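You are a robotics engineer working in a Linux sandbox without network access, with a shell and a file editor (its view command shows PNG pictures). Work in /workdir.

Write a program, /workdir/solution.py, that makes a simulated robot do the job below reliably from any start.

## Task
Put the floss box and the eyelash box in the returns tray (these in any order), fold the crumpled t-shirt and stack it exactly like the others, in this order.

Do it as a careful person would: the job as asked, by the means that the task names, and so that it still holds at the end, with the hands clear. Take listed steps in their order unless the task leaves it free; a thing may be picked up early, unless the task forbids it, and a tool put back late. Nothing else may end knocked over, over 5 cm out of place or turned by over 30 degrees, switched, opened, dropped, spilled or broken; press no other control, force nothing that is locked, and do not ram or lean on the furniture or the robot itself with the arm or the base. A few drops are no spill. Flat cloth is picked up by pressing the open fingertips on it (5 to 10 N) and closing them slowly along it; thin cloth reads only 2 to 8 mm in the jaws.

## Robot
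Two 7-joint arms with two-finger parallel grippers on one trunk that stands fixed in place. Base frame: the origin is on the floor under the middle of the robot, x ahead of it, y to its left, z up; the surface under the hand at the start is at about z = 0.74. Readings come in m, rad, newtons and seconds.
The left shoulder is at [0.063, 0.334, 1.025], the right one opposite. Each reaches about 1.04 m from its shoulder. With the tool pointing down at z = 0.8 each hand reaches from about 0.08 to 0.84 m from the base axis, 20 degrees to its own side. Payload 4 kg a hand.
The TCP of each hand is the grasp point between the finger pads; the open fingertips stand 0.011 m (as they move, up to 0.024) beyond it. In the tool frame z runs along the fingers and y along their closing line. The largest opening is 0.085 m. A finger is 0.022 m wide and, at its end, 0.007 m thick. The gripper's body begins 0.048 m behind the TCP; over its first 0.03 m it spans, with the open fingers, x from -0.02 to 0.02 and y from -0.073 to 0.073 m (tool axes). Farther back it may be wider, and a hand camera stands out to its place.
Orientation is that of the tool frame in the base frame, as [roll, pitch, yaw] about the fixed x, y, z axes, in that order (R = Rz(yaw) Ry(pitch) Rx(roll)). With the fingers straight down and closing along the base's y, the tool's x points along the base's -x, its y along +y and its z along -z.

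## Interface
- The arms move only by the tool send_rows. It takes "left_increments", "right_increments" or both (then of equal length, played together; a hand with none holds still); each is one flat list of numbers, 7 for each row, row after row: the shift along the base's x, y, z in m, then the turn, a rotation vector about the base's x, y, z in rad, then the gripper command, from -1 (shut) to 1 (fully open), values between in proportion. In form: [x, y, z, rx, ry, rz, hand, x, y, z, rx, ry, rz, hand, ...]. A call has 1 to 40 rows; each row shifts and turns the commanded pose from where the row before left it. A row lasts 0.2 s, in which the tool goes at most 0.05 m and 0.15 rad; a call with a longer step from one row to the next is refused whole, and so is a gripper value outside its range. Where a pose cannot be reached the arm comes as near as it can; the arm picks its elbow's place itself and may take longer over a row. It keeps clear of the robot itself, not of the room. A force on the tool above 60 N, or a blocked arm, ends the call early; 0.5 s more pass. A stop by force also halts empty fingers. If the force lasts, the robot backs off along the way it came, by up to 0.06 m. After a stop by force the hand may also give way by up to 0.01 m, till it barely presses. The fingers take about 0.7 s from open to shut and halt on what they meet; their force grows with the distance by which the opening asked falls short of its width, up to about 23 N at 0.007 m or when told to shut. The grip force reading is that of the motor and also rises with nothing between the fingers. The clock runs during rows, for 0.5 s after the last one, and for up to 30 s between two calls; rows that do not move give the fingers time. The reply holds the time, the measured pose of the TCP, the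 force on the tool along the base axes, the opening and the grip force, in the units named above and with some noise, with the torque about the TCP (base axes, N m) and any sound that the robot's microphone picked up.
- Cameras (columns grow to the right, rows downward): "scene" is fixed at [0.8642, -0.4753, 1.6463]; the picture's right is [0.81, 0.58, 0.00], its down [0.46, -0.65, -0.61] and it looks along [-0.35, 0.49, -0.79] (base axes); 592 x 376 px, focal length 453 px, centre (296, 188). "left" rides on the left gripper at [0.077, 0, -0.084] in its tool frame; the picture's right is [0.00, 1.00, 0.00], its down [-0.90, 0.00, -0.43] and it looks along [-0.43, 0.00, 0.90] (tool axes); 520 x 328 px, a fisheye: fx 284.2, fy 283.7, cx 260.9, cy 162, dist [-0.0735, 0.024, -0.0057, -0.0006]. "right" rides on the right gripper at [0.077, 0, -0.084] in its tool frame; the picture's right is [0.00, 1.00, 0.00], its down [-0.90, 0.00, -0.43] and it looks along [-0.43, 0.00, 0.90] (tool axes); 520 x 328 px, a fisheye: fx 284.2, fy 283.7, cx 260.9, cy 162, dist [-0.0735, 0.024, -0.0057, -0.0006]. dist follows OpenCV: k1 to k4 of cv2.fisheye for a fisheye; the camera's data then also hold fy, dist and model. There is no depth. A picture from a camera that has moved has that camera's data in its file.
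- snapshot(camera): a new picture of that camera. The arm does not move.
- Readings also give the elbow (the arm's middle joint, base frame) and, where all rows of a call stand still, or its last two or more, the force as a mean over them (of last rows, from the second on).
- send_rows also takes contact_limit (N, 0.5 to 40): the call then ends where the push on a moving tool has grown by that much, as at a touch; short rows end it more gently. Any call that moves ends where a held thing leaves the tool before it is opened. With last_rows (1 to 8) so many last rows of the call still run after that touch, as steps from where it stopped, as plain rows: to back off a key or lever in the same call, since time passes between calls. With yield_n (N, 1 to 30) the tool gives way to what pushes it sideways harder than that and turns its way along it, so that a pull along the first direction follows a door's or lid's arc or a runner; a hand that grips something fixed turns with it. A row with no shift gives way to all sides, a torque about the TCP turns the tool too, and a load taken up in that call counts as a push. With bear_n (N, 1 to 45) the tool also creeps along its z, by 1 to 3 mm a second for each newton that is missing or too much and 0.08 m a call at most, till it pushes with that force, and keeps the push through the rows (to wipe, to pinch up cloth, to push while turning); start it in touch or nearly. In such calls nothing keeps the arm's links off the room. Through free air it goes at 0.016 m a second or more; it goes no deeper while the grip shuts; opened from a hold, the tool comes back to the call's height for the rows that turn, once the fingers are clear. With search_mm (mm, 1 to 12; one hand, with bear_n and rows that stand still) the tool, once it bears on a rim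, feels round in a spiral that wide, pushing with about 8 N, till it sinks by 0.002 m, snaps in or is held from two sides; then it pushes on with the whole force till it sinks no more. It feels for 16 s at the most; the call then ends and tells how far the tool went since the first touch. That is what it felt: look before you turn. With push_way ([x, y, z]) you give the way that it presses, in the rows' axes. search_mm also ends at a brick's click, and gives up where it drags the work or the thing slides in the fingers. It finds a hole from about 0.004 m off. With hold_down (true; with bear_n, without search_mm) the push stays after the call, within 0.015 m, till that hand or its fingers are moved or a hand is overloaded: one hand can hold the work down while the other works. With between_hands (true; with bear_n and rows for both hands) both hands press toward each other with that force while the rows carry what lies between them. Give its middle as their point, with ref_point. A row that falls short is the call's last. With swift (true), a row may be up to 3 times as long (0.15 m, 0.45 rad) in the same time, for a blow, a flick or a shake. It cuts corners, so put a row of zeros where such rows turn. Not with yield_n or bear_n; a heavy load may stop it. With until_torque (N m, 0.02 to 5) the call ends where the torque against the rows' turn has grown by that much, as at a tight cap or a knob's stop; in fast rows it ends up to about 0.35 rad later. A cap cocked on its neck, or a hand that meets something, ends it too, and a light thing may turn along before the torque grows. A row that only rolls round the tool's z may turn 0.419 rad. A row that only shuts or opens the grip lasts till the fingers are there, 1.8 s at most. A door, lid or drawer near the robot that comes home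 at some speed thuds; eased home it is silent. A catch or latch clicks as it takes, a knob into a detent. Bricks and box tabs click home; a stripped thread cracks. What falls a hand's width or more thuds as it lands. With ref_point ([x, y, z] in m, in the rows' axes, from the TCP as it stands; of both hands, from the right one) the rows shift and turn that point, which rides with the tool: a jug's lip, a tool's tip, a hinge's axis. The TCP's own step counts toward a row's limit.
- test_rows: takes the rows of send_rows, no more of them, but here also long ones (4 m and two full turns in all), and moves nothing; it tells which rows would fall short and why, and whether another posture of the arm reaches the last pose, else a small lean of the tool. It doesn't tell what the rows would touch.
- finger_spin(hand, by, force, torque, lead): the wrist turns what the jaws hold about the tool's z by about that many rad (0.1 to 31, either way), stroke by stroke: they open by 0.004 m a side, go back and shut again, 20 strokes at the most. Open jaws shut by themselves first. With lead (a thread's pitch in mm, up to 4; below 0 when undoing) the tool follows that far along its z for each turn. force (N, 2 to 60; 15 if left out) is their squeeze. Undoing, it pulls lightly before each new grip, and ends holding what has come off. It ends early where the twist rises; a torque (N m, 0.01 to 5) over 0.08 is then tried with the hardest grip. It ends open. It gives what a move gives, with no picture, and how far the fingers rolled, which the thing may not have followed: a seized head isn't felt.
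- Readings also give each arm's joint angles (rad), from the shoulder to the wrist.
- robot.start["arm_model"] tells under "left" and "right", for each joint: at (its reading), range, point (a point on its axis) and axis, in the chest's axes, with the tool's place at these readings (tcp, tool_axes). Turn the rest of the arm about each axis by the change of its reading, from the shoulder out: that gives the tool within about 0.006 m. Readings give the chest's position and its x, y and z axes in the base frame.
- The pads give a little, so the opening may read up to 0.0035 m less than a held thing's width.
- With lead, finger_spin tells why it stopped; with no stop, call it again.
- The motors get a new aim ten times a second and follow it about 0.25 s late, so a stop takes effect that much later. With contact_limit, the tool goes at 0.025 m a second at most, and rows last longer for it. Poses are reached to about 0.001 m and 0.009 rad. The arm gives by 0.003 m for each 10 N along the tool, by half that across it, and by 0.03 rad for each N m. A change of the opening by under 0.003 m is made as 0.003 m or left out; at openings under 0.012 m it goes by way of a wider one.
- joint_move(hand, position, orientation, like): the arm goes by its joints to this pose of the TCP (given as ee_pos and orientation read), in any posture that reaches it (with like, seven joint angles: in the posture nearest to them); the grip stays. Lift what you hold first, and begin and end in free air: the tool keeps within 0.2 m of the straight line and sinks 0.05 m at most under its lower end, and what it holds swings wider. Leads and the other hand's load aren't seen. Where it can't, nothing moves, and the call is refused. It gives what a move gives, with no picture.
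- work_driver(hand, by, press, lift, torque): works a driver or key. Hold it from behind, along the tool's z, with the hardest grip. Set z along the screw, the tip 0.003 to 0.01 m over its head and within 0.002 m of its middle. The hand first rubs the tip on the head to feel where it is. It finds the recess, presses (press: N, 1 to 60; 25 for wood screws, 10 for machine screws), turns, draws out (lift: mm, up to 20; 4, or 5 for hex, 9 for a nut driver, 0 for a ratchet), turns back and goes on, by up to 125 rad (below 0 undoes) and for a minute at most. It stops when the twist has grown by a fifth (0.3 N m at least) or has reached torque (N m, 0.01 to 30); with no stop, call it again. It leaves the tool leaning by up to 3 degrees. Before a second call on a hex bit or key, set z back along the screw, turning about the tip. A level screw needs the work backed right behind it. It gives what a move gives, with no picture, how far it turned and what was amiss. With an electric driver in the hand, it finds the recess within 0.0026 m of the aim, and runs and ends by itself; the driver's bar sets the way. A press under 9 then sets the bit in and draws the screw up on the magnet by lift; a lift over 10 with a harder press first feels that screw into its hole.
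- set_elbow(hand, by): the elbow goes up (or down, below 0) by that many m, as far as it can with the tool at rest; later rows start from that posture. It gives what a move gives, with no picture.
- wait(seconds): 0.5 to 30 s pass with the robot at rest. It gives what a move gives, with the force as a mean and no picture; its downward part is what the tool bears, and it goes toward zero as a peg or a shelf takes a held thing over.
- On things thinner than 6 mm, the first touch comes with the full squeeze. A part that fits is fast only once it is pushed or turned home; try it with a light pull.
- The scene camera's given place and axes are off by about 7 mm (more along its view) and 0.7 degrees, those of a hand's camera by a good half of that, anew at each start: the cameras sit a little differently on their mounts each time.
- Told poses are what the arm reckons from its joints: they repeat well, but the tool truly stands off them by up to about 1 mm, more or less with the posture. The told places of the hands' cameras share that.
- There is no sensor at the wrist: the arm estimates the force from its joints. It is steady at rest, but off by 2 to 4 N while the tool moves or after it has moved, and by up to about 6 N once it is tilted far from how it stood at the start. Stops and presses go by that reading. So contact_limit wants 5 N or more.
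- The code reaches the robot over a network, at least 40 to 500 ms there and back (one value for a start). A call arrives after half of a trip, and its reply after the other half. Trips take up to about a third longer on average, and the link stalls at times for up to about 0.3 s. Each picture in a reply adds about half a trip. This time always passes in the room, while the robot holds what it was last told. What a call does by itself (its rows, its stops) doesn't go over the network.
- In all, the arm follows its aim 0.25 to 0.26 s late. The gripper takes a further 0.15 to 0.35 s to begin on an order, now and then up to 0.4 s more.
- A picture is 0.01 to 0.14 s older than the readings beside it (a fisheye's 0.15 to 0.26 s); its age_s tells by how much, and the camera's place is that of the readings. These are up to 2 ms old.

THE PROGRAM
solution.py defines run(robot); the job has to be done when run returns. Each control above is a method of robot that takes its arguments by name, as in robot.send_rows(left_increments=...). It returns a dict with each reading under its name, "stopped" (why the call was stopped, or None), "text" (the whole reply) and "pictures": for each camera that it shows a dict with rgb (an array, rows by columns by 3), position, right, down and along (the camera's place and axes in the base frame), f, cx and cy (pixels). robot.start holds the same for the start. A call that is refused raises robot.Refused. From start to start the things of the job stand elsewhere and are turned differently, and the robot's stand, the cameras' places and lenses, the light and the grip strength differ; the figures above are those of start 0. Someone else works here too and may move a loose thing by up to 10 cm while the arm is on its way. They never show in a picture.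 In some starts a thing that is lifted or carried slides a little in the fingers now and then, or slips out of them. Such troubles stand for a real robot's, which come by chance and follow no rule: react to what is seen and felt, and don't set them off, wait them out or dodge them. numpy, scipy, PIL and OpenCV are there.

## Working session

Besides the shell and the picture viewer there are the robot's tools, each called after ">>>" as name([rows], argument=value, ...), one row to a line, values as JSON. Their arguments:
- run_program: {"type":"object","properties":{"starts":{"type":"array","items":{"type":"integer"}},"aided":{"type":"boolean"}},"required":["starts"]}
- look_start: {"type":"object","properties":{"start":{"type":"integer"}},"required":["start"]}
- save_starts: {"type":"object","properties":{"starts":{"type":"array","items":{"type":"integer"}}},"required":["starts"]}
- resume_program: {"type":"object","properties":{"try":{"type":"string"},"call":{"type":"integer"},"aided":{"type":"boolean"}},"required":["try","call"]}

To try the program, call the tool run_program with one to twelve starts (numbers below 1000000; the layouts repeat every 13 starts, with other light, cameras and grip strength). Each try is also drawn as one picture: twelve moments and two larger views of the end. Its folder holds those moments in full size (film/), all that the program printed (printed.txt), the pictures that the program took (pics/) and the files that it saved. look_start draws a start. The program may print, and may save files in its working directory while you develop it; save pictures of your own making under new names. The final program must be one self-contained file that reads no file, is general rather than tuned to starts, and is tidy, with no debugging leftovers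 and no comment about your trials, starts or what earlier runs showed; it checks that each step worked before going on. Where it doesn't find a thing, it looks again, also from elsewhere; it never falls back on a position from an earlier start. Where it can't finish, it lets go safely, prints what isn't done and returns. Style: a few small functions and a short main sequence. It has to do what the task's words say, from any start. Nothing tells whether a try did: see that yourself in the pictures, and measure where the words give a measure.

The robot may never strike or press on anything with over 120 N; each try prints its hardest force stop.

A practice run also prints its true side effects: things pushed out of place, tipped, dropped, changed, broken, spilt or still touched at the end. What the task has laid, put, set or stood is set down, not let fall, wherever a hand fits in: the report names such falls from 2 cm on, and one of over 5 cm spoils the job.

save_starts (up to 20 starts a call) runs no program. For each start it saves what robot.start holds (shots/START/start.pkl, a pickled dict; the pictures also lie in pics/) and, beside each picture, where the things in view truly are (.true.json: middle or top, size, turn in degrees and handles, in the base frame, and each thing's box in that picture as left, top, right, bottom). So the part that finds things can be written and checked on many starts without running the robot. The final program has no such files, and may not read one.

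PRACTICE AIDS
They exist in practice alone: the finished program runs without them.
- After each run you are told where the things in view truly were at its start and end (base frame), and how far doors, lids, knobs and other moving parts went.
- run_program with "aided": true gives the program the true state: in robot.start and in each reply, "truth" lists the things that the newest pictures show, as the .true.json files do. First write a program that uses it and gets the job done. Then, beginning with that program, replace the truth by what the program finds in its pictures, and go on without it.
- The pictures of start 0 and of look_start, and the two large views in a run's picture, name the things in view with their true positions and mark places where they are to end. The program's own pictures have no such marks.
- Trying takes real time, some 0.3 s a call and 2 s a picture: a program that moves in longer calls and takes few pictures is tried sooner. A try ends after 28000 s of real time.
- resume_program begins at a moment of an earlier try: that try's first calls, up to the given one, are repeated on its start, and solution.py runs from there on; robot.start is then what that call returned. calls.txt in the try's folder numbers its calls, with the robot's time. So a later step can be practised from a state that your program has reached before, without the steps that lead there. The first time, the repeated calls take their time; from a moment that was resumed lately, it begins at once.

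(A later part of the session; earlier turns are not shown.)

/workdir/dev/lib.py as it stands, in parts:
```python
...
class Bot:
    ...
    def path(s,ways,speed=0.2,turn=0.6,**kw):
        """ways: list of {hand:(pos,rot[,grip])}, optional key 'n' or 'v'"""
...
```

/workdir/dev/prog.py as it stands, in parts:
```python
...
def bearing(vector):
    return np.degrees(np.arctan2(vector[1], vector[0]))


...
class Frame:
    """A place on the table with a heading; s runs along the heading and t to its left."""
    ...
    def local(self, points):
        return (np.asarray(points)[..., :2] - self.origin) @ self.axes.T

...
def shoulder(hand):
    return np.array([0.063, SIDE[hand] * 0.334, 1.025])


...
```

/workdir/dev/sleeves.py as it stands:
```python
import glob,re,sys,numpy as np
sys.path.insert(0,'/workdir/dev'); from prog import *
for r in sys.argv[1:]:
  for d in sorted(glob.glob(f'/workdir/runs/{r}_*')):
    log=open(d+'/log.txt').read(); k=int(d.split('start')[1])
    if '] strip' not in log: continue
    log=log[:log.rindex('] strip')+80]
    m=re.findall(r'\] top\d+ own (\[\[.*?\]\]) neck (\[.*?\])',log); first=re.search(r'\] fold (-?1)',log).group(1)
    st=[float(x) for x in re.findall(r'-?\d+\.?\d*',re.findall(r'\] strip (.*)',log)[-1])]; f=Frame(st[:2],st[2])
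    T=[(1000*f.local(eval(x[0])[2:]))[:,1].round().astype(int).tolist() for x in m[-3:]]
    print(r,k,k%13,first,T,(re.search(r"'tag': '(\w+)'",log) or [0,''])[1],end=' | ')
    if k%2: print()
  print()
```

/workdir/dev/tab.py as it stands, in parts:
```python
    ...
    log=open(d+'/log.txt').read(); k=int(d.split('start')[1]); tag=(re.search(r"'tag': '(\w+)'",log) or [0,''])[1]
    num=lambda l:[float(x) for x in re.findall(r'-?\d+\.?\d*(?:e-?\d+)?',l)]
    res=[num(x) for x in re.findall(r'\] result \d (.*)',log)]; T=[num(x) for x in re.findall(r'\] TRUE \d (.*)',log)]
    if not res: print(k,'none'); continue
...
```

>>> run_program(starts=[667,680,693,673,686,699,706,719,732,712,725,738], aided=true)

```text
start 667: the program ran to its end; ended at 293 s after 156 calls; force stops 0; side effects: none; picture: runs/051_start667/film.png
truly, at the start (base frame, m): floss box middle [0.588, 0.247, 0.752], turned -18.0 degrees; returns top [0.753, 0.304, 0.744], turned -64.0 degrees; eyelash box middle [0.616, -0.31, 0.75], turned 159.0 degrees; pink t-shirt middle [0.743, 0.032, 0.752], its own corners (two of the hem, then the upper outer ends) [[0.894, 0.083, 0.762], [0.69, 0.04, 0.771], [0.666, -0.2, 0.741], [0.63, 0.129, 0.753]], the middle of its top edge [0.797, 0.017, 0.742], 42% lying open; returns tray middle [0.753, 0.304, 0.76], turned -64.0 degrees
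truly, at the end (base frame, m): floss box middle [0.786, 0.324, 0.756], turned 116.0 degrees; returns top [0.753, 0.304, 0.744], turned -64.0 degrees; eyelash box middle [0.714, 0.287, 0.754], turned -154.0 degrees; pink t-shirt middle [0.843, -0.411, 0.816], its own corners (two of the hem, then the upper outer ends) [[0.9, -0.307, 0.804], [0.911, -0.402, 0.808], [0.913, -0.428, 0.824], [0.889, -0.422, 0.82]], the middle of its top edge [0.946, -0.383, 0.804], 27% lying open; folded pink t-shirt middle [0.856, -0.404, 0.792], turned -79.0 degrees; folded pink t-shirt middle [0.856, -0.399, 0.771], turned -78.0 degrees; folded pink t-shirt middle [0.864, -0.403, 0.75], turned -81.0 degrees; returns tray middle [0.753, 0.304, 0.76], turned -64.0 degrees
Trying again: the floss box is not in the fingers

start 680: the program ran to its end; ended at 326 s after 159 calls; force stops 0; side effects: none; picture: runs/051_start680/film.png
truly, at the start (base frame, m): floss box middle [0.588, 0.247, 0.752], turned -18.0 degrees; returns top [0.753, 0.304, 0.744], turned -64.0 degrees; eyelash box middle [0.616, -0.31, 0.75], turned 159.0 degrees; pink t-shirt middle [0.743, 0.032, 0.752], its own corners (two of the hem, then the upper outer ends) [[0.894, 0.083, 0.762], [0.69, 0.04, 0.771], [0.666, -0.2, 0.741], [0.63, 0.129, 0.753]], the middle of its top edge [0.797, 0.017, 0.742], 42% lying open; returns tray middle [0.753, 0.304, 0.76], turned -64.0 degrees
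truly, at the end (base frame, m): floss box middle [0.788, 0.323, 0.756], turned 116.0 degrees; returns top [0.753, 0.304, 0.744], turned -64.0 degrees; eyelash box middle [0.715, 0.286, 0.754], turned -154.0 degrees; pink t-shirt middle [0.836, -0.404, 0.816], its own corners (two of the hem, then the upper outer ends) [[0.907, -0.301, 0.803], [0.909, -0.41, 0.805], [0.884, -0.361, 0.808], [0.908, -0.418, 0.817]], the middle of its top edge [0.943, -0.381, 0.804], 27% lying open; folded pink t-shirt middle [0.856, -0.404, 0.792], turned -79.0 degrees; folded pink t-shirt middle [0.856, -0.399, 0.771], turned -78.0 degrees; folded pink t-shirt middle [0.864, -0.403, 0.75], turned -81.0 degrees; returns tray middle [0.753, 0.304, 0.76], turned -64.0 degrees
Trying again: the floss box is not in the fingers

start 693: the program ran to its end; ended at 313 s after 163 calls; force stops 0; side effects: none; picture: runs/051_start693/film.png
truly, at the start (base frame, m): floss box middle [0.588, 0.247, 0.752], turned -18.0 degrees; returns top [0.753, 0.304, 0.744], turned -64.0 degrees; eyelash box middle [0.616, -0.31, 0.75], turned 159.0 degrees; pink t-shirt middle [0.743, 0.032, 0.752], its own corners (two of the hem, then the upper outer ends) [[0.894, 0.083, 0.762], [0.69, 0.04, 0.771], [0.666, -0.2, 0.741], [0.63, 0.129, 0.753]], the middle of its top edge [0.797, 0.017, 0.742], 42% lying open; returns tray middle [0.753, 0.304, 0.76], turned -64.0 degrees
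truly, at the end (base frame, m): floss box middle [0.784, 0.322, 0.756], turned 115.0 degrees; returns top [0.753, 0.304, 0.744], turned -64.0 degrees; eyelash box middle [0.713, 0.285, 0.754], turned -154.0 degrees; pink t-shirt middle [0.837, -0.417, 0.818], its own corners (two of the hem, then the upper outer ends) [[0.917, -0.326, 0.816], [0.931, -0.417, 0.807], [0.867, -0.432, 0.829], [0.853, -0.442, 0.822]], the middle of its top edge [0.946, -0.42, 0.804], 25% lying open; folded pink t-shirt middle [0.856, -0.404, 0.792], turned -79.0 degrees; folded pink t-shirt middle [0.856, -0.399, 0.771], turned -78.0 degrees; folded pink t-shirt middle [0.864, -0.403, 0.75], turned -81.0 degrees; returns tray middle [0.753, 0.304, 0.76], turned -64.0 degrees
Trying again: the eyelash box is not in the fingers

start 673: the program ran to its end; ended at 321 s after 174 calls; force stops 0; side effects: none; picture: runs/051_start673/film.png
truly, at the start (base frame, m): floss box middle [0.578, 0.235, 0.752], turned -15.0 degrees; returns top [0.739, 0.258, 0.744], turned -108.0 degrees; eyelash box middle [0.573, -0.362, 0.75], turned 164.0 degrees; pink t-shirt middle [0.743, -0.013, 0.752], its own corners (two of the hem, then the upper outer ends) [[0.876, 0.074, 0.763], [0.69, -0.019, 0.771], [0.726, -0.257, 0.741], [0.61, 0.053, 0.753]], the middle of its top edge [0.799, -0.015, 0.742], 42% lying open; returns tray middle [0.739, 0.258, 0.76], turned -108.0 degrees
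truly, at the end (base frame, m): floss box middle [0.775, 0.245, 0.756], turned 72.0 degrees; returns top [0.739, 0.258, 0.744], turned -108.0 degrees; eyelash box middle [0.701, 0.27, 0.754], turned -18.0 degrees; pink t-shirt middle [0.759, -0.461, 0.816], its own corners (two of the hem, then the upper outer ends) [[0.823, -0.383, 0.806], [0.829, -0.478, 0.805], [0.831, -0.438, 0.806], [0.832, -0.476, 0.821]], the middle of its top edge [0.846, -0.465, 0.805], 27% lying open; folded pink t-shirt middle [0.764, -0.456, 0.792], turned -85.0 degrees; folded pink t-shirt middle [0.765, -0.452, 0.771], turned -84.0 degrees; folded pink t-shirt middle [0.77, -0.459, 0.75], turned -87.0 degrees; returns tray middle [0.739, 0.258, 0.76], turned -108.0 degrees
Trying again: the eyelash box is not in the fingers
Trying again: the fingers did not get round the eyelash box

start 686: the program ran to its end; ended at 278 s after 140 calls; force stops 0; side effects: none; picture: runs/051_start686/film.png
truly, at the start (base frame, m): floss box middle [0.578, 0.235, 0.752], turned -15.0 degrees; returns top [0.739, 0.258, 0.744], turned -108.0 degrees; eyelash box middle [0.573, -0.362, 0.75], turned 164.0 degrees; pink t-shirt middle [0.743, -0.013, 0.752], its own corners (two of the hem, then the upper outer ends) [[0.876, 0.074, 0.763], [0.69, -0.019, 0.771], [0.726, -0.257, 0.741], [0.61, 0.053, 0.753]], the middle of its top edge [0.799, -0.015, 0.742], 42% lying open; returns tray middle [0.739, 0.258, 0.76], turned -108.0 degrees; folded pink t-shirt middle [0.76, -0.456, 0.792], turned -85.0 degrees; folded pink t-shirt middle [0.761, -0.452, 0.771], turned -84.0 degrees; folded pink t-shirt middle [0.768, -0.459, 0.75], turned -87.0 degrees
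truly, at the end (base frame, m): floss box middle [0.776, 0.246, 0.756], turned 72.0 degrees; returns top [0.739, 0.258, 0.744], turned -108.0 degrees; eyelash box middle [0.702, 0.271, 0.754], turned -18.0 degrees; pink t-shirt middle [0.748, -0.457, 0.817], its own corners (two of the hem, then the upper outer ends) [[0.821, -0.407, 0.804], [0.814, -0.474, 0.811], [0.81, -0.474, 0.824], [0.789, -0.491, 0.828]], the middle of its top edge [0.852, -0.449, 0.804], 27% lying open; folded pink t-shirt middle [0.761, -0.456, 0.792], turned -85.0 degrees; folded pink t-shirt middle [0.761, -0.452, 0.771], turned -84.0 degrees; folded pink t-shirt middle [0.768, -0.459, 0.75], turned -87.0 degrees; returns tray middle [0.739, 0.258, 0.76], turned -108.0 degrees

start 699: the program ran to its end; ended at 273 s after 155 calls; force stops 0; side effects: none; picture: runs/051_start699/film.png
truly, at the start (base frame, m): floss box middle [0.578, 0.235, 0.752], turned -15.0 degrees; returns top [0.739, 0.258, 0.744], turned -108.0 degrees; eyelash box middle [0.573, -0.362, 0.75], turned 164.0 degrees; pink t-shirt middle [0.743, -0.013, 0.752], its own corners (two of the hem, then the upper outer ends) [[0.876, 0.074, 0.763], [0.69, -0.019, 0.771], [0.726, -0.257, 0.741], [0.61, 0.053, 0.753]], the middle of its top edge [0.799, -0.015, 0.742], 42% lying open; returns tray middle [0.739, 0.258, 0.76], turned -108.0 degrees
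truly, at the end (base frame, m): floss box middle [0.776, 0.248, 0.756], turned 72.0 degrees; returns top [0.739, 0.258, 0.744], turned -108.0 degrees; eyelash box middle [0.702, 0.271, 0.754], turned -18.0 degrees; pink t-shirt middle [0.749, -0.473, 0.818], its own corners (two of the hem, then the upper outer ends) [[0.818, -0.438, 0.806], [0.818, -0.518, 0.805], [0.81, -0.43, 0.808], [0.777, -0.513, 0.819]], the middle of its top edge [0.871, -0.467, 0.804], 27% lying open; folded pink t-shirt middle [0.761, -0.456, 0.792], turned -85.0 degrees; folded pink t-shirt middle [0.761, -0.452, 0.771], turned -84.0 degrees; folded pink t-shirt middle [0.768, -0.459, 0.75], turned -87.0 degrees; returns tray middle [0.739, 0.258, 0.76], turned -108.0 degrees

start 706: the program ran to its end; ended at 325 s after 169 calls; force stops 0; side effects: none; picture: runs/051_start706/film.png
truly, at the start (base frame, m): floss box middle [0.588, 0.247, 0.752], turned -18.0 degrees; returns top [0.753, 0.304, 0.744], turned -64.0 degrees; eyelash box middle [0.616, -0.31, 0.75], turned 159.0 degrees; pink t-shirt middle [0.743, 0.032, 0.752], its own corners (two of the hem, then the upper outer ends) [[0.894, 0.083, 0.762], [0.69, 0.04, 0.771], [0.666, -0.2, 0.741], [0.63, 0.129, 0.753]], the middle of its top edge [0.797, 0.017, 0.742], 42% lying open; returns tray middle [0.753, 0.304, 0.76], turned -64.0 degrees
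truly, at the end (base frame, m): floss box middle [0.787, 0.322, 0.756], turned 116.0 degrees; returns top [0.753, 0.304, 0.744], turned -64.0 degrees; eyelash box middle [0.717, 0.286, 0.754], turned -153.0 degrees; pink t-shirt middle [0.838, -0.403, 0.818], its own corners (two of the hem, then the upper outer ends) [[0.914, -0.335, 0.812], [0.928, -0.447, 0.805], [0.89, -0.366, 0.817], [0.882, -0.396, 0.816]], the middle of its top edge [0.941, -0.396, 0.804], 26% lying open; folded pink t-shirt middle [0.856, -0.404, 0.792], turned -79.0 degrees; folded pink t-shirt middle [0.856, -0.399, 0.771], turned -78.0 degrees; folded pink t-shirt middle [0.864, -0.403, 0.75], turned -81.0 degrees; returns tray middle [0.753, 0.304, 0.76], turned -64.0 degrees

start 719: the program ran to its end; ended at 310 s after 181 calls; force stops 0; side effects: none; picture: runs/051_start719/film.png
truly, at the start (base frame, m): floss box middle [0.588, 0.247, 0.752], turned -18.0 degrees; returns top [0.753, 0.304, 0.744], turned -64.0 degrees; eyelash box middle [0.616, -0.31, 0.75], turned 159.0 degrees; pink t-shirt middle [0.743, 0.032, 0.752], its own corners (two of the hem, then the upper outer ends) [[0.894, 0.083, 0.762], [0.69, 0.04, 0.771], [0.666, -0.2, 0.741], [0.63, 0.129, 0.753]], the middle of its top edge [0.797, 0.017, 0.742], 42% lying open; returns tray middle [0.753, 0.304, 0.76], turned -64.0 degrees
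truly, at the end (base frame, m): floss box middle [0.791, 0.324, 0.756], turned 116.0 degrees; returns top [0.753, 0.304, 0.744], turned -64.0 degrees; eyelash box middle [0.715, 0.286, 0.754], turned -154.0 degrees; pink t-shirt middle [0.837, -0.402, 0.815], its own corners (two of the hem, then the upper outer ends) [[0.885, -0.279, 0.761], [0.917, -0.412, 0.806], [0.895, -0.373, 0.816], [0.893, -0.392, 0.811]], the middle of its top edge [0.94, -0.389, 0.804], 29% lying open; folded pink t-shirt middle [0.856, -0.404, 0.792], turned -79.0 degrees; folded pink t-shirt middle [0.856, -0.399, 0.771], turned -78.0 degrees; folded pink t-shirt middle [0.864, -0.403, 0.75], turned -81.0 degrees; returns tray middle [0.753, 0.304, 0.76], turned -64.0 degrees

start 732: the program ran to its end; ended at 284 s after 142 calls; force stops 0; side effects: none; picture: runs/051_start732/film.png
truly, at the start (base frame, m): floss box middle [0.588, 0.247, 0.752], turned -18.0 degrees; returns top [0.753, 0.304, 0.744], turned -64.0 degrees; eyelash box middle [0.616, -0.31, 0.75], turned 159.0 degrees; pink t-shirt middle [0.743, 0.032, 0.752], its own corners (two of the hem, then the upper outer ends) [[0.894, 0.083, 0.762], [0.69, 0.04, 0.771], [0.666, -0.2, 0.741], [0.63, 0.129, 0.753]], the middle of its top edge [0.797, 0.017, 0.742], 42% lying open; returns tray middle [0.753, 0.304, 0.76], turned -64.0 degrees
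truly, at the end (base frame, m): floss box middle [0.785, 0.324, 0.756], turned 116.0 degrees; returns top [0.753, 0.304, 0.744], turned -64.0 degrees; eyelash box middle [0.716, 0.287, 0.754], turned -154.0 degrees; pink t-shirt middle [0.847, -0.403, 0.816], its own corners (two of the hem, then the upper outer ends) [[0.904, -0.321, 0.804], [0.926, -0.392, 0.81], [0.902, -0.382, 0.814], [0.92, -0.371, 0.809]], the middle of its top edge [0.961, -0.406, 0.804], 27% lying open; folded pink t-shirt middle [0.856, -0.404, 0.792], turned -79.0 degrees; folded pink t-shirt middle [0.856, -0.399, 0.771], turned -78.0 degrees; folded pink t-shirt middle [0.864, -0.403, 0.75], turned -81.0 degrees; returns tray middle [0.753, 0.304, 0.76], turned -64.0 degrees

start 712: the program ran to its end; ended at 273 s after 145 calls; force stops 0; side effects: none; picture: runs/051_start712/film.png
truly, at the start (base frame, m): floss box middle [0.578, 0.235, 0.752], turned -15.0 degrees; returns top [0.739, 0.258, 0.744], turned -108.0 degrees; eyelash box middle [0.573, -0.362, 0.75], turned 164.0 degrees; pink t-shirt middle [0.743, -0.013, 0.752], its own corners (two of the hem, then the upper outer ends) [[0.876, 0.074, 0.763], [0.69, -0.019, 0.771], [0.726, -0.257, 0.741], [0.61, 0.053, 0.753]], the middle of its top edge [0.799, -0.015, 0.742], 42% lying open; returns tray middle [0.739, 0.258, 0.76], turned -108.0 degrees
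truly, at the end (base frame, m): floss box middle [0.776, 0.252, 0.756], turned 72.0 degrees; returns top [0.739, 0.258, 0.744], turned -108.0 degrees; eyelash box middle [0.702, 0.276, 0.754], turned -18.0 degrees; pink t-shirt middle [0.753, -0.458, 0.817], its own corners (two of the hem, then the upper outer ends) [[0.813, -0.405, 0.804], [0.837, -0.49, 0.804], [0.807, -0.442, 0.808], [0.773, -0.44, 0.819]], the middle of its top edge [0.864, -0.469, 0.804], 27% lying open; folded pink t-shirt middle [0.761, -0.456, 0.792], turned -85.0 degrees; folded pink t-shirt middle [0.761, -0.452, 0.771], turned -84.0 degrees; folded pink t-shirt middle [0.768, -0.459, 0.75], turned -87.0 degrees; returns tray middle [0.739, 0.258, 0.76], turned -108.0 degrees

start 725: the program ran to its end; ended at 329 s after 161 calls; force stops 0; side effects: none; picture: runs/051_start725/film.png
truly, at the start (base frame, m): floss box middle [0.578, 0.235, 0.752], turned -15.0 degrees; returns top [0.739, 0.258, 0.744], turned -108.0 degrees; eyelash box middle [0.573, -0.362, 0.75], turned 164.0 degrees; pink t-shirt middle [0.743, -0.013, 0.752], its own corners (two of the hem, then the upper outer ends) [[0.876, 0.074, 0.763], [0.69, -0.019, 0.771], [0.726, -0.257, 0.741], [0.61, 0.053, 0.753]], the middle of its top edge [0.799, -0.015, 0.742], 42% lying open; returns tray middle [0.739, 0.258, 0.76], turned -108.0 degrees; folded pink t-shirt middle [0.76, -0.456, 0.792], turned -85.0 degrees; folded pink t-shirt middle [0.761, -0.452, 0.771], turned -84.0 degrees; folded pink t-shirt middle [0.768, -0.459, 0.75], turned -87.0 degrees
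truly, at the end (base frame, m): floss box middle [0.777, 0.25, 0.756], turned 72.0 degrees; returns top [0.739, 0.258, 0.744], turned -108.0 degrees; eyelash box middle [0.702, 0.274, 0.754], turned -18.0 degrees; pink t-shirt middle [0.747, -0.435, 0.813], its own corners (two of the hem, then the upper outer ends) [[0.801, -0.341, 0.749], [0.81, -0.467, 0.806], [0.816, -0.444, 0.809], [0.823, -0.396, 0.803]], the middle of its top edge [0.864, -0.419, 0.804], 31% lying open; folded pink t-shirt middle [0.76, -0.457, 0.792], turned -86.0 degrees; folded pink t-shirt middle [0.761, -0.452, 0.771], turned -84.0 degrees; folded pink t-shirt middle [0.768, -0.459, 0.75], turned -87.0 degrees; returns tray middle [0.739, 0.258, 0.76], turned -108.0 degrees
Trying again: a move was stopped: stopped in row 7 (right hand): the held thing left the tool; the commanded pose is now the measured one
Not done: t-shirt folded and stacked (the shirt does not lie square on the pile)

start 738: the program ran to its end; ended at 327 s after 161 calls; force stops 0; side effects: none; picture: runs/051_start738/film.png
truly, at the start (base frame, m): floss box middle [0.578, 0.235, 0.752], turned -15.0 degrees; returns top [0.739, 0.258, 0.744], turned -108.0 degrees; eyelash box middle [0.573, -0.362, 0.75], turned 164.0 degrees; pink t-shirt middle [0.743, -0.013, 0.752], its own corners (two of the hem, then the upper outer ends) [[0.876, 0.074, 0.763], [0.69, -0.019, 0.771], [0.726, -0.257, 0.741], [0.61, 0.053, 0.753]], the middle of its top edge [0.799, -0.015, 0.742], 42% lying open; returns tray middle [0.739, 0.258, 0.76], turned -108.0 degrees; folded pink t-shirt middle [0.76, -0.456, 0.792], turned -85.0 degrees; folded pink t-shirt middle [0.761, -0.452, 0.771],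 turned -84.0 degrees
truly, at the end (base frame, m): floss box middle [0.779, 0.248, 0.756], turned 72.0 degrees; returns top [0.739, 0.258, 0.744], turned -108.0 degrees; eyelash box middle [0.705, 0.268, 0.754], turned -18.0 degrees; pink t-shirt middle [0.755, -0.452, 0.816], its own corners (two of the hem, then the upper outer ends) [[0.838, -0.398, 0.804], [0.838, -0.465, 0.805], [0.819, -0.422, 0.823], [0.78, -0.431, 0.824]], the middle of its top edge [0.86, -0.462, 0.804], 28% lying open; folded pink t-shirt middle [0.761, -0.456, 0.792], turned -85.0 degrees; folded pink t-shirt middle [0.761, -0.452, 0.771], turned -84.0 degrees; folded pink t-shirt middle [0.768, -0.459, 0.75], turned -87.0 degrees; returns tray middle [0.739, 0.258, 0.76], turned -108.0 degrees
Trying again: a move was stopped: stopped in row 7 (right hand): the held thing left the tool; the commanded pose is now the measured one
Trying again: the floss box is not in the fingers
```

```bash
cd /workdir; python3 dev/tab.py 051; cp tmp/z.png tmp/z051.png; python3 dev/sleeves.py 051; for d in runs/051_*; do k=${d##*start}; echo "$k $(grep -E '\] (fold|lay|push) ' $d/log.txt | sed -E 's/^\[[^]]*\] //; s/\[.*\]//' | tr '\n' ';')"; done
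```

```text
706 L4  C strip [172, 157, 143, 141] b[11, 15, 4, 2] t -101 112 W 213>203 s -118 98 neck 88 -3>-8 hem 68,62 61,-54 top 47>43
719 L4  C strip [178, 164, 150, 140] b[3, 2] t -102 115 W 217>208 s -123 99 neck 86 0>-1 hem 55,118 59,-23 top 45>44
732 L4  C strip [157, 157, 146, 143] b[3, 3] t -89 112 W 201>199 s -116 114 neck 101 -15>-22 hem 58,79 68,0 top 47>44
712 L10 C strip [172, 160, 144, 138] b[3, 3] t -106 92 W 198>193 s -114 113 neck 97 -28>-22 hem 56,45 74,-38 top 48>41
725 L10 C strip [176, 164, 150, 146] b[7, 3, 2] t -84 136 W 220>214 s -117 123 neck 105 31>28 hem 53,115 49,-14 top 45>40
738 L10 C strip [168, 160, 152, 144] b[2, 2] t -105 107 W 212>202 s -113 114 neck 95 -15>-15 hem 79,51 74,-16 top 44>39
667 L4  S strip [160, 158, 142, 136] b[3, 3] t -88 102 W 190>185 s -118 107 neck 97 12>3 hem 62,92 53,-8 top 43>39
680 L4  S strip [167, 159, 152, 150] b[3, 3] t -99 112 W 211>205 s -122 106 neck 88 7>6 hem 62,94 51,-15 top 43>43
693 L4  S strip [162, 156, 134, 126] b[2, 2] t -91 103 W 194>188 s -119 106 neck 87 -28>-33 hem 75,73 69,-24 top 43>37
673 L10 S strip [158, 156, 146, 140] b[2, 4] t -111 97 W 208>202 s -116 107 neck 82 -15>-16 hem 69,65 66,-24 top 43>40
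686 L10 S strip [164, 159, 147, 143] b[4, 2] t -90 97 W 187>188 s -117 110 neck 95 4>-1 hem 63,43 52,-22 top 46>40
699 L10 S strip [158, 152, 140, 136] b[3, 2] t -114 86 W 200>194 s -117 115 neck 108 -26>-21 hem 59,13 52,-70 top 52>43
051 667 4 -1 [[-169, 170], [60, 162], [-57, -34]] S | 
051 673 10 -1 [[-145, 207], [54, 200], [77, -30]] S | 
051 680 4 -1 [[-135, 183], [82, 176], [71, -42]] S | 051 686 10 -1 [[-175, 205], [45, 198], [-34, -36]] S | 051 693 4 -1 [[-154, 164], [51, 155], [-22, -26]] S | 
051 699 10 -1 [[-123, 205], [36, 204], [32, -31]] S | 
051 706 4 1 [[-192, -92], [-196, -82], [28, -22]] C | 051 712 10 1 [[-180, 171], [-179, -55], [0, 19]] C | 051 719 4 1 [[-173, 164], [-176, -59], [46, 13]] C | 
051 725 10 1 [[-215, -61], [-215, -70], [15, 39]] C | 
051 732 4 1 [[-204, 158], [-209, -50], [15, 44]] C | 051 738 10 1 [[-182, 154], [-181, -75], [35, 18]] C | 
667 fold -1  -1.5 0.23 bulge 0.0031;fold 1  1.0 0.16 bulge 0.003;lay 0.03 0.065;push 1 0.05;
673 fold -1  -2.6 0.23 bulge 0.0016;fold 1  0.0 0.158 bulge 0.004;lay 0.048 0.02;push -1 0.085;push -1 0.05;
680 fold -1  -3.3 0.239 bulge 0.0027;fold 1  0.0 0.166 bulge 0.003;lay 0.024 0.07;push 1 0.085;push 1 0.05;
686 fold -1  -3.0 0.229 bulge 0.0036;fold 1  -1.4 0.164 bulge 0.0025;lay 0.056 0.0;
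693 fold -1  -3.3 0.235 bulge 0.0024;fold 1  0.0 0.162 bulge 0.0017;lay 0.018 0.07;push 1 0.05;
699 fold -1  0.0 0.224 bulge 0.003;fold 1  3.2 0.158 bulge 0.0023;lay 0.054 0.005;push -1 0.085;push -1 0.05;
706 fold 1  1.5 0.234 bulge 0.0109;fold 1  0.0 0.23 bulge 0.0146;fold 1  2.1 0.224 bulge 0.0036;fold -1  -3.5 0.169 bulge 0.002;lay 0.02 0.07;push 1 0.085;push 1 0.05;
712 fold 1  1.4 0.245 bulge 0.0028;fold -1  0.0 0.172 bulge 0.0031;lay 0.052 0.01;push -1 0.085;push -1 0.05;
719 fold 1  3.4 0.238 bulge 0.0026;fold -1  0.7 0.178 bulge 0.0021;lay 0.022 0.07;push 1 0.05;push -1 0.05;
725 fold 1  3.0 0.239 bulge 0.0068;fold 1  2.4 0.24 bulge 0.0026;fold -1  0.0 0.174 bulge 0.0021;lay 0.056 0.0;push 1 0.085;push 1 0.05;
732 fold 1  -0.5 0.23 bulge 0.0028;fold -1  -2.2 0.157 bulge 0.0026;lay 0.026 0.07;push 1 0.05;
738 fold 1  2.0 0.239 bulge 0.0024;fold -1  -0.7 0.168 bulge 0.0022;lay 0.052 0.01;push 1 0.085;push 1 0.05;push -1 0.085;
```

View /workdir/tmp/z051.png

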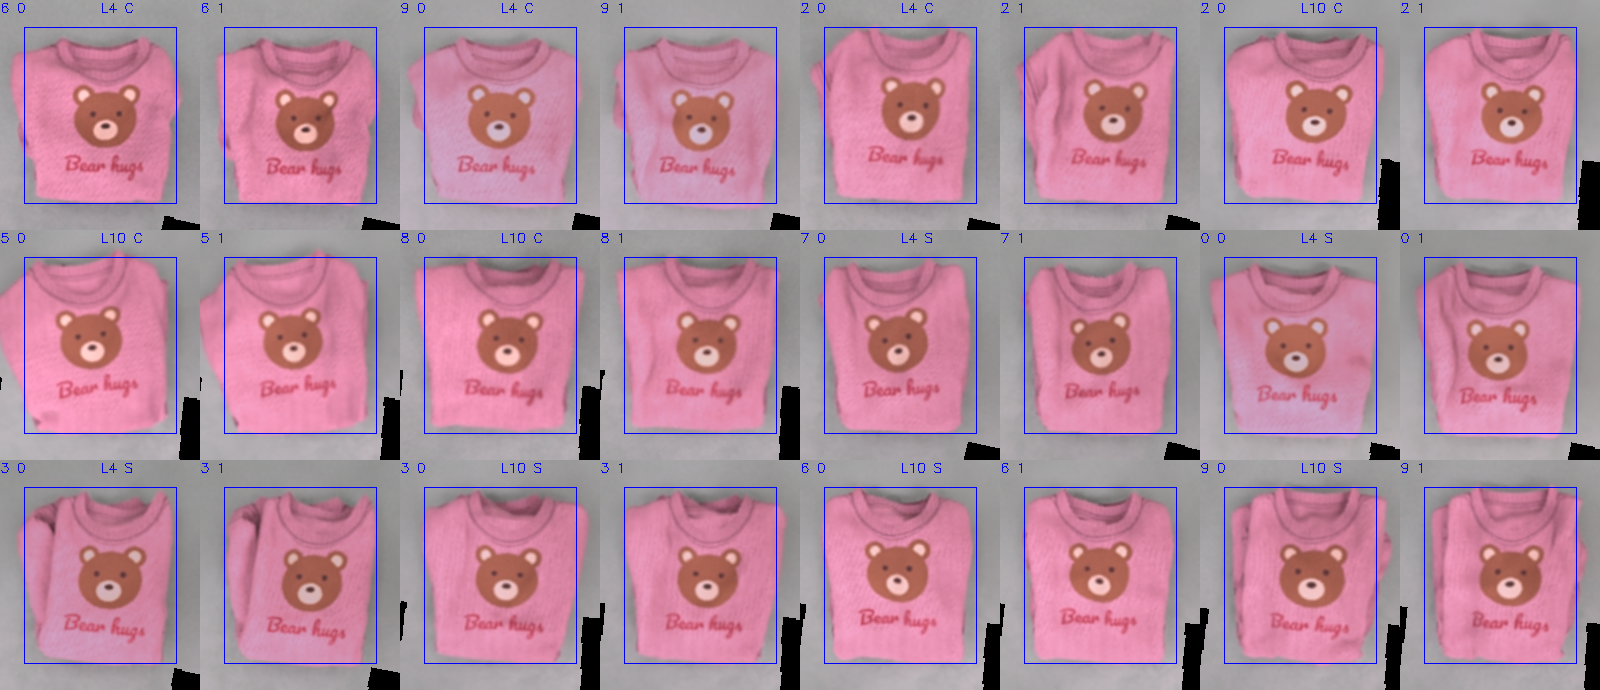

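```bash
cd /workdir; cat > dev/skew.py <<'E'
import glob,re,sys,numpy as np
sys.path.insert(0,'/workdir/dev'); from prog import *; from exp import PILE
num=lambda l:[float(x) for x in re.findall(r'-?\d+\.?\d*(?:e-?\d+)?',l)]
R=[]
for r in sys.argv[1:]:
  for d in sorted(glob.glob(f'/workdir/runs/{r}_*')):
    log=open(d+'/log.txt').read(); k=int(d.split('start')[1])
    if '] TRUE' not in log or '] strip' not in log: continue
    T=num(re.findall(r'\] TRUE \d (.*)',log)[0]); pre=log[:log.rindex('] strip')+80]
    own,neck=map(eval,re.findall(r'\] top\d+ own (\[\[.*?\]\]) neck (\[.*?\])',pre)[-1])
    st=num(re.findall(r'\] strip (.*)',log)[-1]); f=Frame(st[:2],st[2]); p=PILE[k%13]
    lean=np.clip(-(bearing(np.array(p[:2])-shoulder('left')[:2])-p[2]),15,55)
    n0=1000*f.local(neck)[1]; h0=1000*f.local(own[:2])[:,1]; n1=T[9]; h1=np.array([T[11],T[13]])
    R.append((lean,k%13,k,st[2],n0,h0.mean(),np.ptp(h0),n1,h1.mean(),np.ptp(h1),(n1-h1.mean())-(n0-h0.mean()),(n1+h1.mean()-n0-h0.mean())/2))
R.sort()
print('lean L k yaw | neck0 hem0 span0 | neck1 hem1 span1 | dV dshift')
for r in R: print('%3.0f L%-2d %d %5.1f | %4.0f %4.0f %4.0f | %4.0f %4.0f %4.0f | %4.0f %4.0f'%r)
R=np.array(R)
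for L in sorted(set(R[:,1]),key=lambda L:R[R[:,1]==L,0][0]): 
    q=R[R[:,1]==L]; print(int(L),len(q),q.mean(0)[[0,3,4,5,7,8,10,11]].round(0),q.std(0)[[4,5,7,8,10,11]].round(0))
E
python3 dev/skew.py 047 048 049 050 051; python3 -c "
import sys; sys.path.insert(0,'dev')
from prog import *; from exp import PILE
for L in range(13):
    p=PILE[L]; o=np.array(p[:2])-shoulder('left')[:2]; print(L,p,round(-(bearing(o)-p[2])),round(np.hypot(*o),3))"
```

```text
lean L k yaw | neck0 hem0 span0 | neck1 hem1 span1 | dV dshift
 15 L12 506  -0.4 |   -9   -3   72 |   -9   -5   80 |    1   -1
 15 L12 532  -1.8 |   -4    6   36 |    6   -2   51 |   18    1
 15 L12 545   2.9 |   -4    0   53 |   10   -4   79 |   19    4
 15 L12 558  -1.0 |    8  -21   81 |   11    4   77 |  -22   15
 15 L12 571  -4.1 |   12   -6   70 |   12   11   80 |  -17    8
 16 L8  502  -0.8 |    4  -19  109 |   20   15   72 |  -17   25
 16 L8  580  -1.1 |    4    5   22 |   -3   10   59 |  -13   -1
 16 L8  593  -0.4 |   -7  -11   50 |   -8   -0   93 |  -12    5
 16 L8  606  -6.3 |    7   -9   61 |   14   10   57 |  -13   13
 16 L8  619  -3.3 |    8    5    1 |   -1  -23   46 |   19  -18
 16 L8  632   0.3 |   -1   23    4 |    4  -17   52 |   45  -18
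 16 L8  645  -2.6 |  -10   -1   13 |  -17  -30   42 |   22  -18
 16 L8  658  -3.9 |    4    7   14 |   10   16   41 |   -4    8
 18 L0  494   0.3 |   -2   -7  121 |   -5   37  158 |  -47   21
 19 L3  497   2.0 |   -9   -5   90 |   -1   18   85 |  -14   15
 25 L1  495  -1.8 |   -0  -12   91 |    0   -7  132 |   -4    3
 25 L1  534  -1.1 |   -3   -6   43 |    3    8   65 |   -8   10
 25 L1  573  -2.8 |   12    1   36 |   12   16   80 |  -15    7
 25 L1  625   0.7 |   -9   11   27 |    3   21   60 |    2   11
 25 L1  638  -1.2 |   -5  -12   98 |    6   -0   73 |   -1   11
 25 L1  651  -0.9 |   -6    3   51 |    3   12   65 |    0    9
 38 L11 505  -0.3 |    9  -13  132 |   12    4  129 |  -15   10
 45 L5  499  -0.5 |    3    2   60 |   -2   -6   65 |    3   -6
 46 L2  496  -2.3 |    1    1   67 |    9    1  108 |    8    4
 54 L10 504   1.2 |   -3   -4   95 |  -26   15  120 |  -42   -2
 54 L10 530  -1.8 |    4   -0   61 |  -28    2  119 |  -34  -14
 54 L10 543   0.4 |   -1    2   53 |  -15   -5   80 |   -7  -10
 54 L10 556   1.3 |  -18    4   62 |  -24    3   96 |   -6   -4
 54 L10 569   1.2 |   -9    3   61 |  -27   11  128 |  -26   -5
 54 L10 647  -2.4 |   -5   -1   56 |   -7   16   96 |  -19    8
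 54 L10 660  -1.2 |  -17    3   49 |  -35   12   90 |  -27   -5
 54 L10 673  -3.3 |   13   14   36 |  -15   20   89 |  -34  -11
 54 L10 686  -4.3 |   17    2   40 |    4   10   65 |  -21   -2
 54 L10 699   0.4 |    6    8   28 |  -26  -28   83 |    5  -34
 54 L10 712  -0.8 |   -4   -3   30 |  -28    4   83 |  -30   -9
 54 L10 725  -0.4 |  -20    6   55 |   31   50  129 |    6   47
 54 L10 738  -0.4 |   -4   -3   52 |  -15   18   67 |  -31    4
 54 L4  498   3.1 |   -6   -5   68 |  -38    2  118 |  -39  -12
 54 L4  511  -0.6 |    1   12  129 |  -13   35  150 |  -37    4
 54 L4  524  -3.7 |    3   -6   54 |  -16   15  152 |  -40    1
 54 L4  537  -1.8 |   -3    1   51 |  -11   19   84 |  -27    5
 54 L4  550  -0.1 |    4   -9   63 |  -11  -14  100 |  -10  -10
 54 L4  563   0.2 |  -23   -7   59 |  -20   10   88 |  -14   10
 54 L4  576   2.1 |   -5   -4   25 |  -21   -6  110 |  -14   -9
 54 L4  589  -3.0 |   -5   -7   52 |  -10   29   90 |  -41   16
 54 L4  602   2.1 |   -6   -5   35 |   -3   23   62 |  -25   15
 54 L4  615   1.4 |  -19   12   63 |  -31   26  127 |  -27    2
 54 L4  628  -0.5 |   -4  -20   51 |   -8   11   96 |  -35   14
 54 L4  641  -1.0 |   -1    2   73 |  -21   18  118 |  -36   -2
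 54 L4  654   1.4 |  -13   19   59 |  -19   12   87 |    0   -6
 54 L4  667  -0.3 |    1   15   36 |   12   42  100 |  -16   19
 54 L4  680  -4.9 |   16    4   43 |    7   40  109 |  -44   13
 54 L4  693  -2.5 |   -1    6   45 |  -28   24   97 |  -46   -4
 54 L4  706  -2.2 |   -4    1   59 |   -3    4  116 |   -2    2
 54 L4  719  -1.6 |   15   -2   53 |    0   48  141 |  -64   17
 54 L4  732  -3.6 |   -2   -8   37 |  -15   40   79 |  -60   17
 55 L9  503   0.2 |   -6   -3   86 |    0   -9   92 |   11   -0
 55 L9  555  -2.0 |    1   -7   57 |   -7    2   44 |  -17    0
 55 L9  568  -2.2 |    3    2   43 |   -4    5   90 |  -10   -2
12 5 [15. -1.  1. -5.  6.  1. -0.  6.] [ 8.  9.  8.  6. 17.  6.]
8 8 [16. -2.  1. -0.  2. -2.  3. -1.] [ 6. 12. 11. 17. 21. 15.]
0 1 [ 18.   0.  -2.  -7.  -5.  37. -47.  21.] [0. 0. 0. 0. 0. 0.]
3 1 [ 19.   2.  -9.  -5.  -1.  18. -14.  15.] [0. 0. 0. 0. 0. 0.]
1 6 [25. -1. -2. -2.  4.  8. -4.  8.] [ 7.  8.  4. 10.  6.  3.]
11 1 [ 38.  -0.   9. -13.  12.   4. -15.  10.] [0. 0. 0. 0. 0. 0.]
5 1 [45. -0.  3.  2. -2. -6.  3. -6.] [0. 0. 0. 0. 0. 0.]
2 1 [46. -2.  1.  1.  9.  1.  8.  4.] [0. 0. 0. 0. 0. 0.]
10 13 [ 54.  -1.  -3.   2. -16.  10. -20.  -3.] [11.  5. 17. 17. 15. 18.]
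4 19 [ 54.  -1.  -3.  -0. -13.  20. -30.   5.] [ 9.  9. 12. 16. 17. 10.]
9 3 [55. -1. -0. -3. -4. -1. -5. -1.] [ 4.  4.  3.  6. 12.  1.]
0 (0.824, -0.273, -21) 18 0.973
1 (0.821, -0.352, -17) 25 1.022
2 (0.849, -0.242, 10) 46 0.974
3 (0.872, -0.253, -17) 19 1.0
4 (0.856, -0.404, 11) 54 1.083
5 (0.808, -0.348, 3) 45 1.01
6 (0.801, -0.289, -8) 32 0.966
7 (0.821, -0.31, 2) 42 0.995
8 (0.865, -0.284, -22) 16 1.012
9 (0.845, -0.267, 34) 72 0.986
10 (0.76, -0.456, 5) 54 1.054
11 (0.807, -0.368, -5) 38 1.023
12 (0.829, -0.346, -32) 10 1.024
```

```bash
cd /workdir; cat dev/harness.py; sed -n '/\] strip/,$p' runs/051_start732/log.txt | cut -c1-330; ls runs/051_start732 runs/051_start732/pics | tr '\n' ' '
```

```text
"""dev wrapper: logs notes, replies and truth to log.txt, saves top views"""
import os,re,time,json,traceback,numpy as np,cv2
def start_no(): return int(re.search(r'start(\d+)',os.getcwd()).group(1))
class Spy:
    def __init__(s,robot,prog):
        s.r=robot; s.prog=prog; s.start=robot.start; s.Refused=robot.Refused; s.clock=0; s.n=0; s.f=open('log.txt','w'); s.truth={}; s.sides=[]; s.k=0; s.t0=time.time()
        prog.note=s.note; s.snaps=getattr(prog,'SNAPS',False)
    def w(s,*a): print(f'[{s.n} {s.clock:.0f}s]',*a,file=s.f,flush=True)
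    def note(s,*a):
        if not isinstance(a[0],str): a=('-',*a)
        if a[0]=='outline':
            p=s.prog; z=a[3] if len(a)>3 else 0.748
            im=np.ascontiguousarray(np.clip(np.dstack([p.merged(a[1],lambda c:c[...,k],z) for k in (2,1,0)])*160,0,255).astype(np.uint8))
            cv2.imwrite(f'top{s.k:02d}.png',im[::-1,::-1]); np.save(f'top{s.k:02d}.npy',a[2])
            t=s.truth.get('pink t-shirt')
            s.w(f'top{s.k:02d}',*([ 'own',np.round(t['own_corners'],3).tolist(),'neck',t['neck'],'open',t['lies_open'],'TOP',t['top_z']] if t else [])); s.k+=1
        elif a[0]=='top': pass
        elif a[0]=='side':
            s.sides=s.sides+[i[20:270,135:385,::-1] for i in a[1:]]; cv2.imwrite('side.png',np.hstack(s.sides))
        elif a[0]=='snap':
            if s.snaps: s.snapshot(camera='scene'); s.w('snap',*a[1:])
        else: s.w(*[re.sub(r'np\.float\d+\(([^)]*)\)',r'\1',str(x)) for x in a])
    def __getattr__(s,name):
        def call(**kw):
            s.n+=1
            try: r=getattr(s.r,name)(**kw)
            except s.r.Refused as e: s.w('REFUSED',name,e); raise
            s.clock=r.get('clock',s.clock)
            for t in r.get('truth',[]): s.truth[t['name']]=t
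            odd=[l for l in r['text'].split('\n') if not re.match(r'((left|right)_(ee_pos|orientation|ft_force|ft_torque|grip_width|finger_force|joint angles|elbow)|clock|chest|left joints|right joints|stops so far)',l)]
            if name not in('snapshot','test_rows') and (r['stopped'] or odd): s.w('!',name,r['stopped'],odd)
            return r
        return call
def go(robot,prog,entry=None):
    spy=Spy(robot,prog); spy.w('P',getattr(prog,'P',None))
    try: (entry or prog.run)(spy)
    except Exception: spy.w(traceback.format_exc()); print('CRASH',traceback.format_exc()[-300:])
    try:
        if 'table' in spy.__dict__: inspect(prog,spy.table)
    except Exception: spy.w(traceback.format_exc())
    spy.w('end real',round(time.time()-spy.t0),spy.truth.get('pink t-shirt'))
def inspect(p,table):
    pile=table.pile; arms=table.eyes.arms; top=p.TABLE+pile.size[2]
    view=table.eyes.view('right' if 'right' in table.eyes.good else 'left')
    outline=p.outlines(p.cloth(view.flat(top+0.02))>0.55)[0]
    p.note("outline",[view],outline,top+0.02)
    p.note("stacked",pile.local(outline).min(0).round(3),pile.local(outline).max(0).round(3))
    pose={"right":p.Pose(np.array([*(pile.origin-0.17*p.heading(5)),top+0.06]),p.tool(5,75),p.OPEN)}
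    arms.go(pose,pose)
    p.note("side",view.picture["rgb"],table.eyes.picture("right")["rgb"])
    arms.shift(["right"],0.1*p.UP)
def restore(robot,prog,run,**over):
    """Arms and Table as they were in an earlier try"""
    import glob,pickle
    from lib import loadpic
    arms=prog.Arms(robot); arms.state.update(robot.wait(seconds=0.5))
    for h in prog.SIDE: w=arms.width(h); arms.opening[h]=0 if w<0.012 else min(w,0.085)
    eyes=object.__new__(prog.Eyes); eyes.arms=arms; eyes.good=list(prog.SIDE)
    pics={h:[loadpic(f) for f in sorted(glob.glob(f'/workdir/runs/{run}/pics/*_{h}.png'))[:4]] for h in prog.SIDE}
    eyes.mount={h:prog.mount_error(pics[h]) for h in pics}; eyes.first=[prog.View(p,eyes.mount[h]) for h in pics for p in pics[h]]
    t=object.__new__(prog.Table); t.eyes=eyes; log=open(f'/workdir/runs/{run}/log.txt').read()
    num=lambda l:[float(x) for x in re.findall(r'-?\d+\.?\d*(?:e-?\d+)?',l)]
    t.edge,t.hem,t.middle=num(re.search(r'\] table (.*)',log).group(1))[:3]
    p=num(re.search(r'\] pile (.*)',log).group(1)); t.pile=prog.Frame(p[:2],p[2],(p[3],p[4],p[5]-0.737))
    p=num(re.findall(r'fit returns tray (.*)',log)[-1]); t.places={prog.TRAY:prog.Frame(p[1:3],p[3],prog.TRAY.size)}
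    return arms,t
[114 218s] strip [ 0.714 -0.012] -3.6 [0.443 0.163] [0.157 0.16  0.157 0.153 0.146 0.143] 0.89
[116 223s] ! send_rows stopped in row 1 (right hand): the force on the tool changed by as much as was asked; the commanded pose now lies on the row's line, as far along as the tool got ["stopped in row 1 (right hand): the force on the tool changed by as much as was asked; the commanded pose now lies on the row's line, as far alo
[116 223s] felt True 0.7987 [-2.2, 2.6, 0.2]
[119 226s] pile [ 0.856 -0.401] 13.0 [0.227 0.184] 0.7987 [0.101 0.11 ]
[122 237s] ! send_rows None ['left_mean force: [0.62, 0.86, 10.38]', 'right_mean force: [-1.82, -0.51, 9.07]']
[122 237s] hold {'right': (0.008, [-2.2, -0.1, 9.9], 16.4), 'left': (0.0068, [0.9, 1.1, 10.3], 10.5)}
[123 241s] hold {'left': (0.0064, [0.9, 1.5, 1.9], 9.0), 'right': (0.0068, [-1.5, 1.9, -2.5], 14.1)}
[125 248s] ! wait None ['left_mean force: [0.74, -0.3, 3.72]', 'right_mean force: [-1.88, -0.17, -2.33]']
[125 248s] hold {'left': (0.006, [1.1, -0.3, 3.6], 8.4), 'right': (0.0068, [-1.7, 0.7, -2.4], 14.1)}
[125 248s] lay 0.026 0.07
[130 260s] result 0 [-0.114 -0.089] [0.113 0.112]
[130 260s] TRUE 0 [[-107, -82], [-105, 75], [61, 109], [104, -87]] neck [101, -15] own [[58, 79], [68, 0], [51, 15], [65, 24]] top 0.849
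[130 260s] push 1 0.05
[139 279s] result 1 [-0.116 -0.094] [0.114 0.105]
[139 279s] TRUE 1 [[-110, -84], [-108, 74], [58, 106], [101, -94]] neck [103, -22] own [[63, 72], [71, -2], [49, 13], [69, 20]] top 0.846
[139 279s] print 0.049827494
[142 284s] end real 1404 {'name': 'pink t-shirt', 'centre': [0.847, -0.403, 0.816], 'corners': [[0.893, -0.289, 0.819], [0.736, -0.352, 0.818], [0.764, -0.507, 0.812], [0.973, -0.477, 0.804]], 'top_z': 0.846, 'own_corners': [[0.904, -0.321, 0.804], [0.926, -0.392, 0.81], [0.902, -0.382, 0.814], [0.92, -0.371, 0.809]], 'lies_open
runs/051_start732: calls.txt film film.png log.txt pics printed.txt seq.png solution.py top00.npy top00.png top01.npy top01.png top02.npy top02.png top03.npy top03.png top04.npy top04.png  runs/051_start732/pics: 000_left.json 000_left.png 000_right.json 000_right.png 000_scene.json 000_scene.png 006_left.json 006_left.png 007_right.json 007_right.png 009_left.json 009_left.png 010_right.json 010_right.png 013_left.json 013_left.png 014_right.json 014_right.png 017_right.json 017_right.png 019_right.json 019_right.png 022_left.json 022_left.png 024_right.json 024_right.png 027_right.json 027_right.png 040_left.json 040_left.png 042_right.json 042_right.png 045_left.json 045_left.png 058_left.json 058_left.png 060_left.json 060_left.png 062_left.json 062_left.png 065_left.json 065_left.png 067_left.json 067_left.png 080_left.json 080_left.png 082_left.json 082_left.png 085_left.json 085_left.png 086_right.json 086_right.png 099_left.json 099_left.png 100_right.json 100_right.png 112_left.json 112_left.png 113_right.json 113_right.png 127_left.json 127_left.png 128_right.json 128_right.png 141_left.json 141_left.png 142_right.json 142_right.png 147_right.json 147_right.png 161_right.json 161_right.png 171_right.json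 171_right.png 173_right.json 173_right.png 
```

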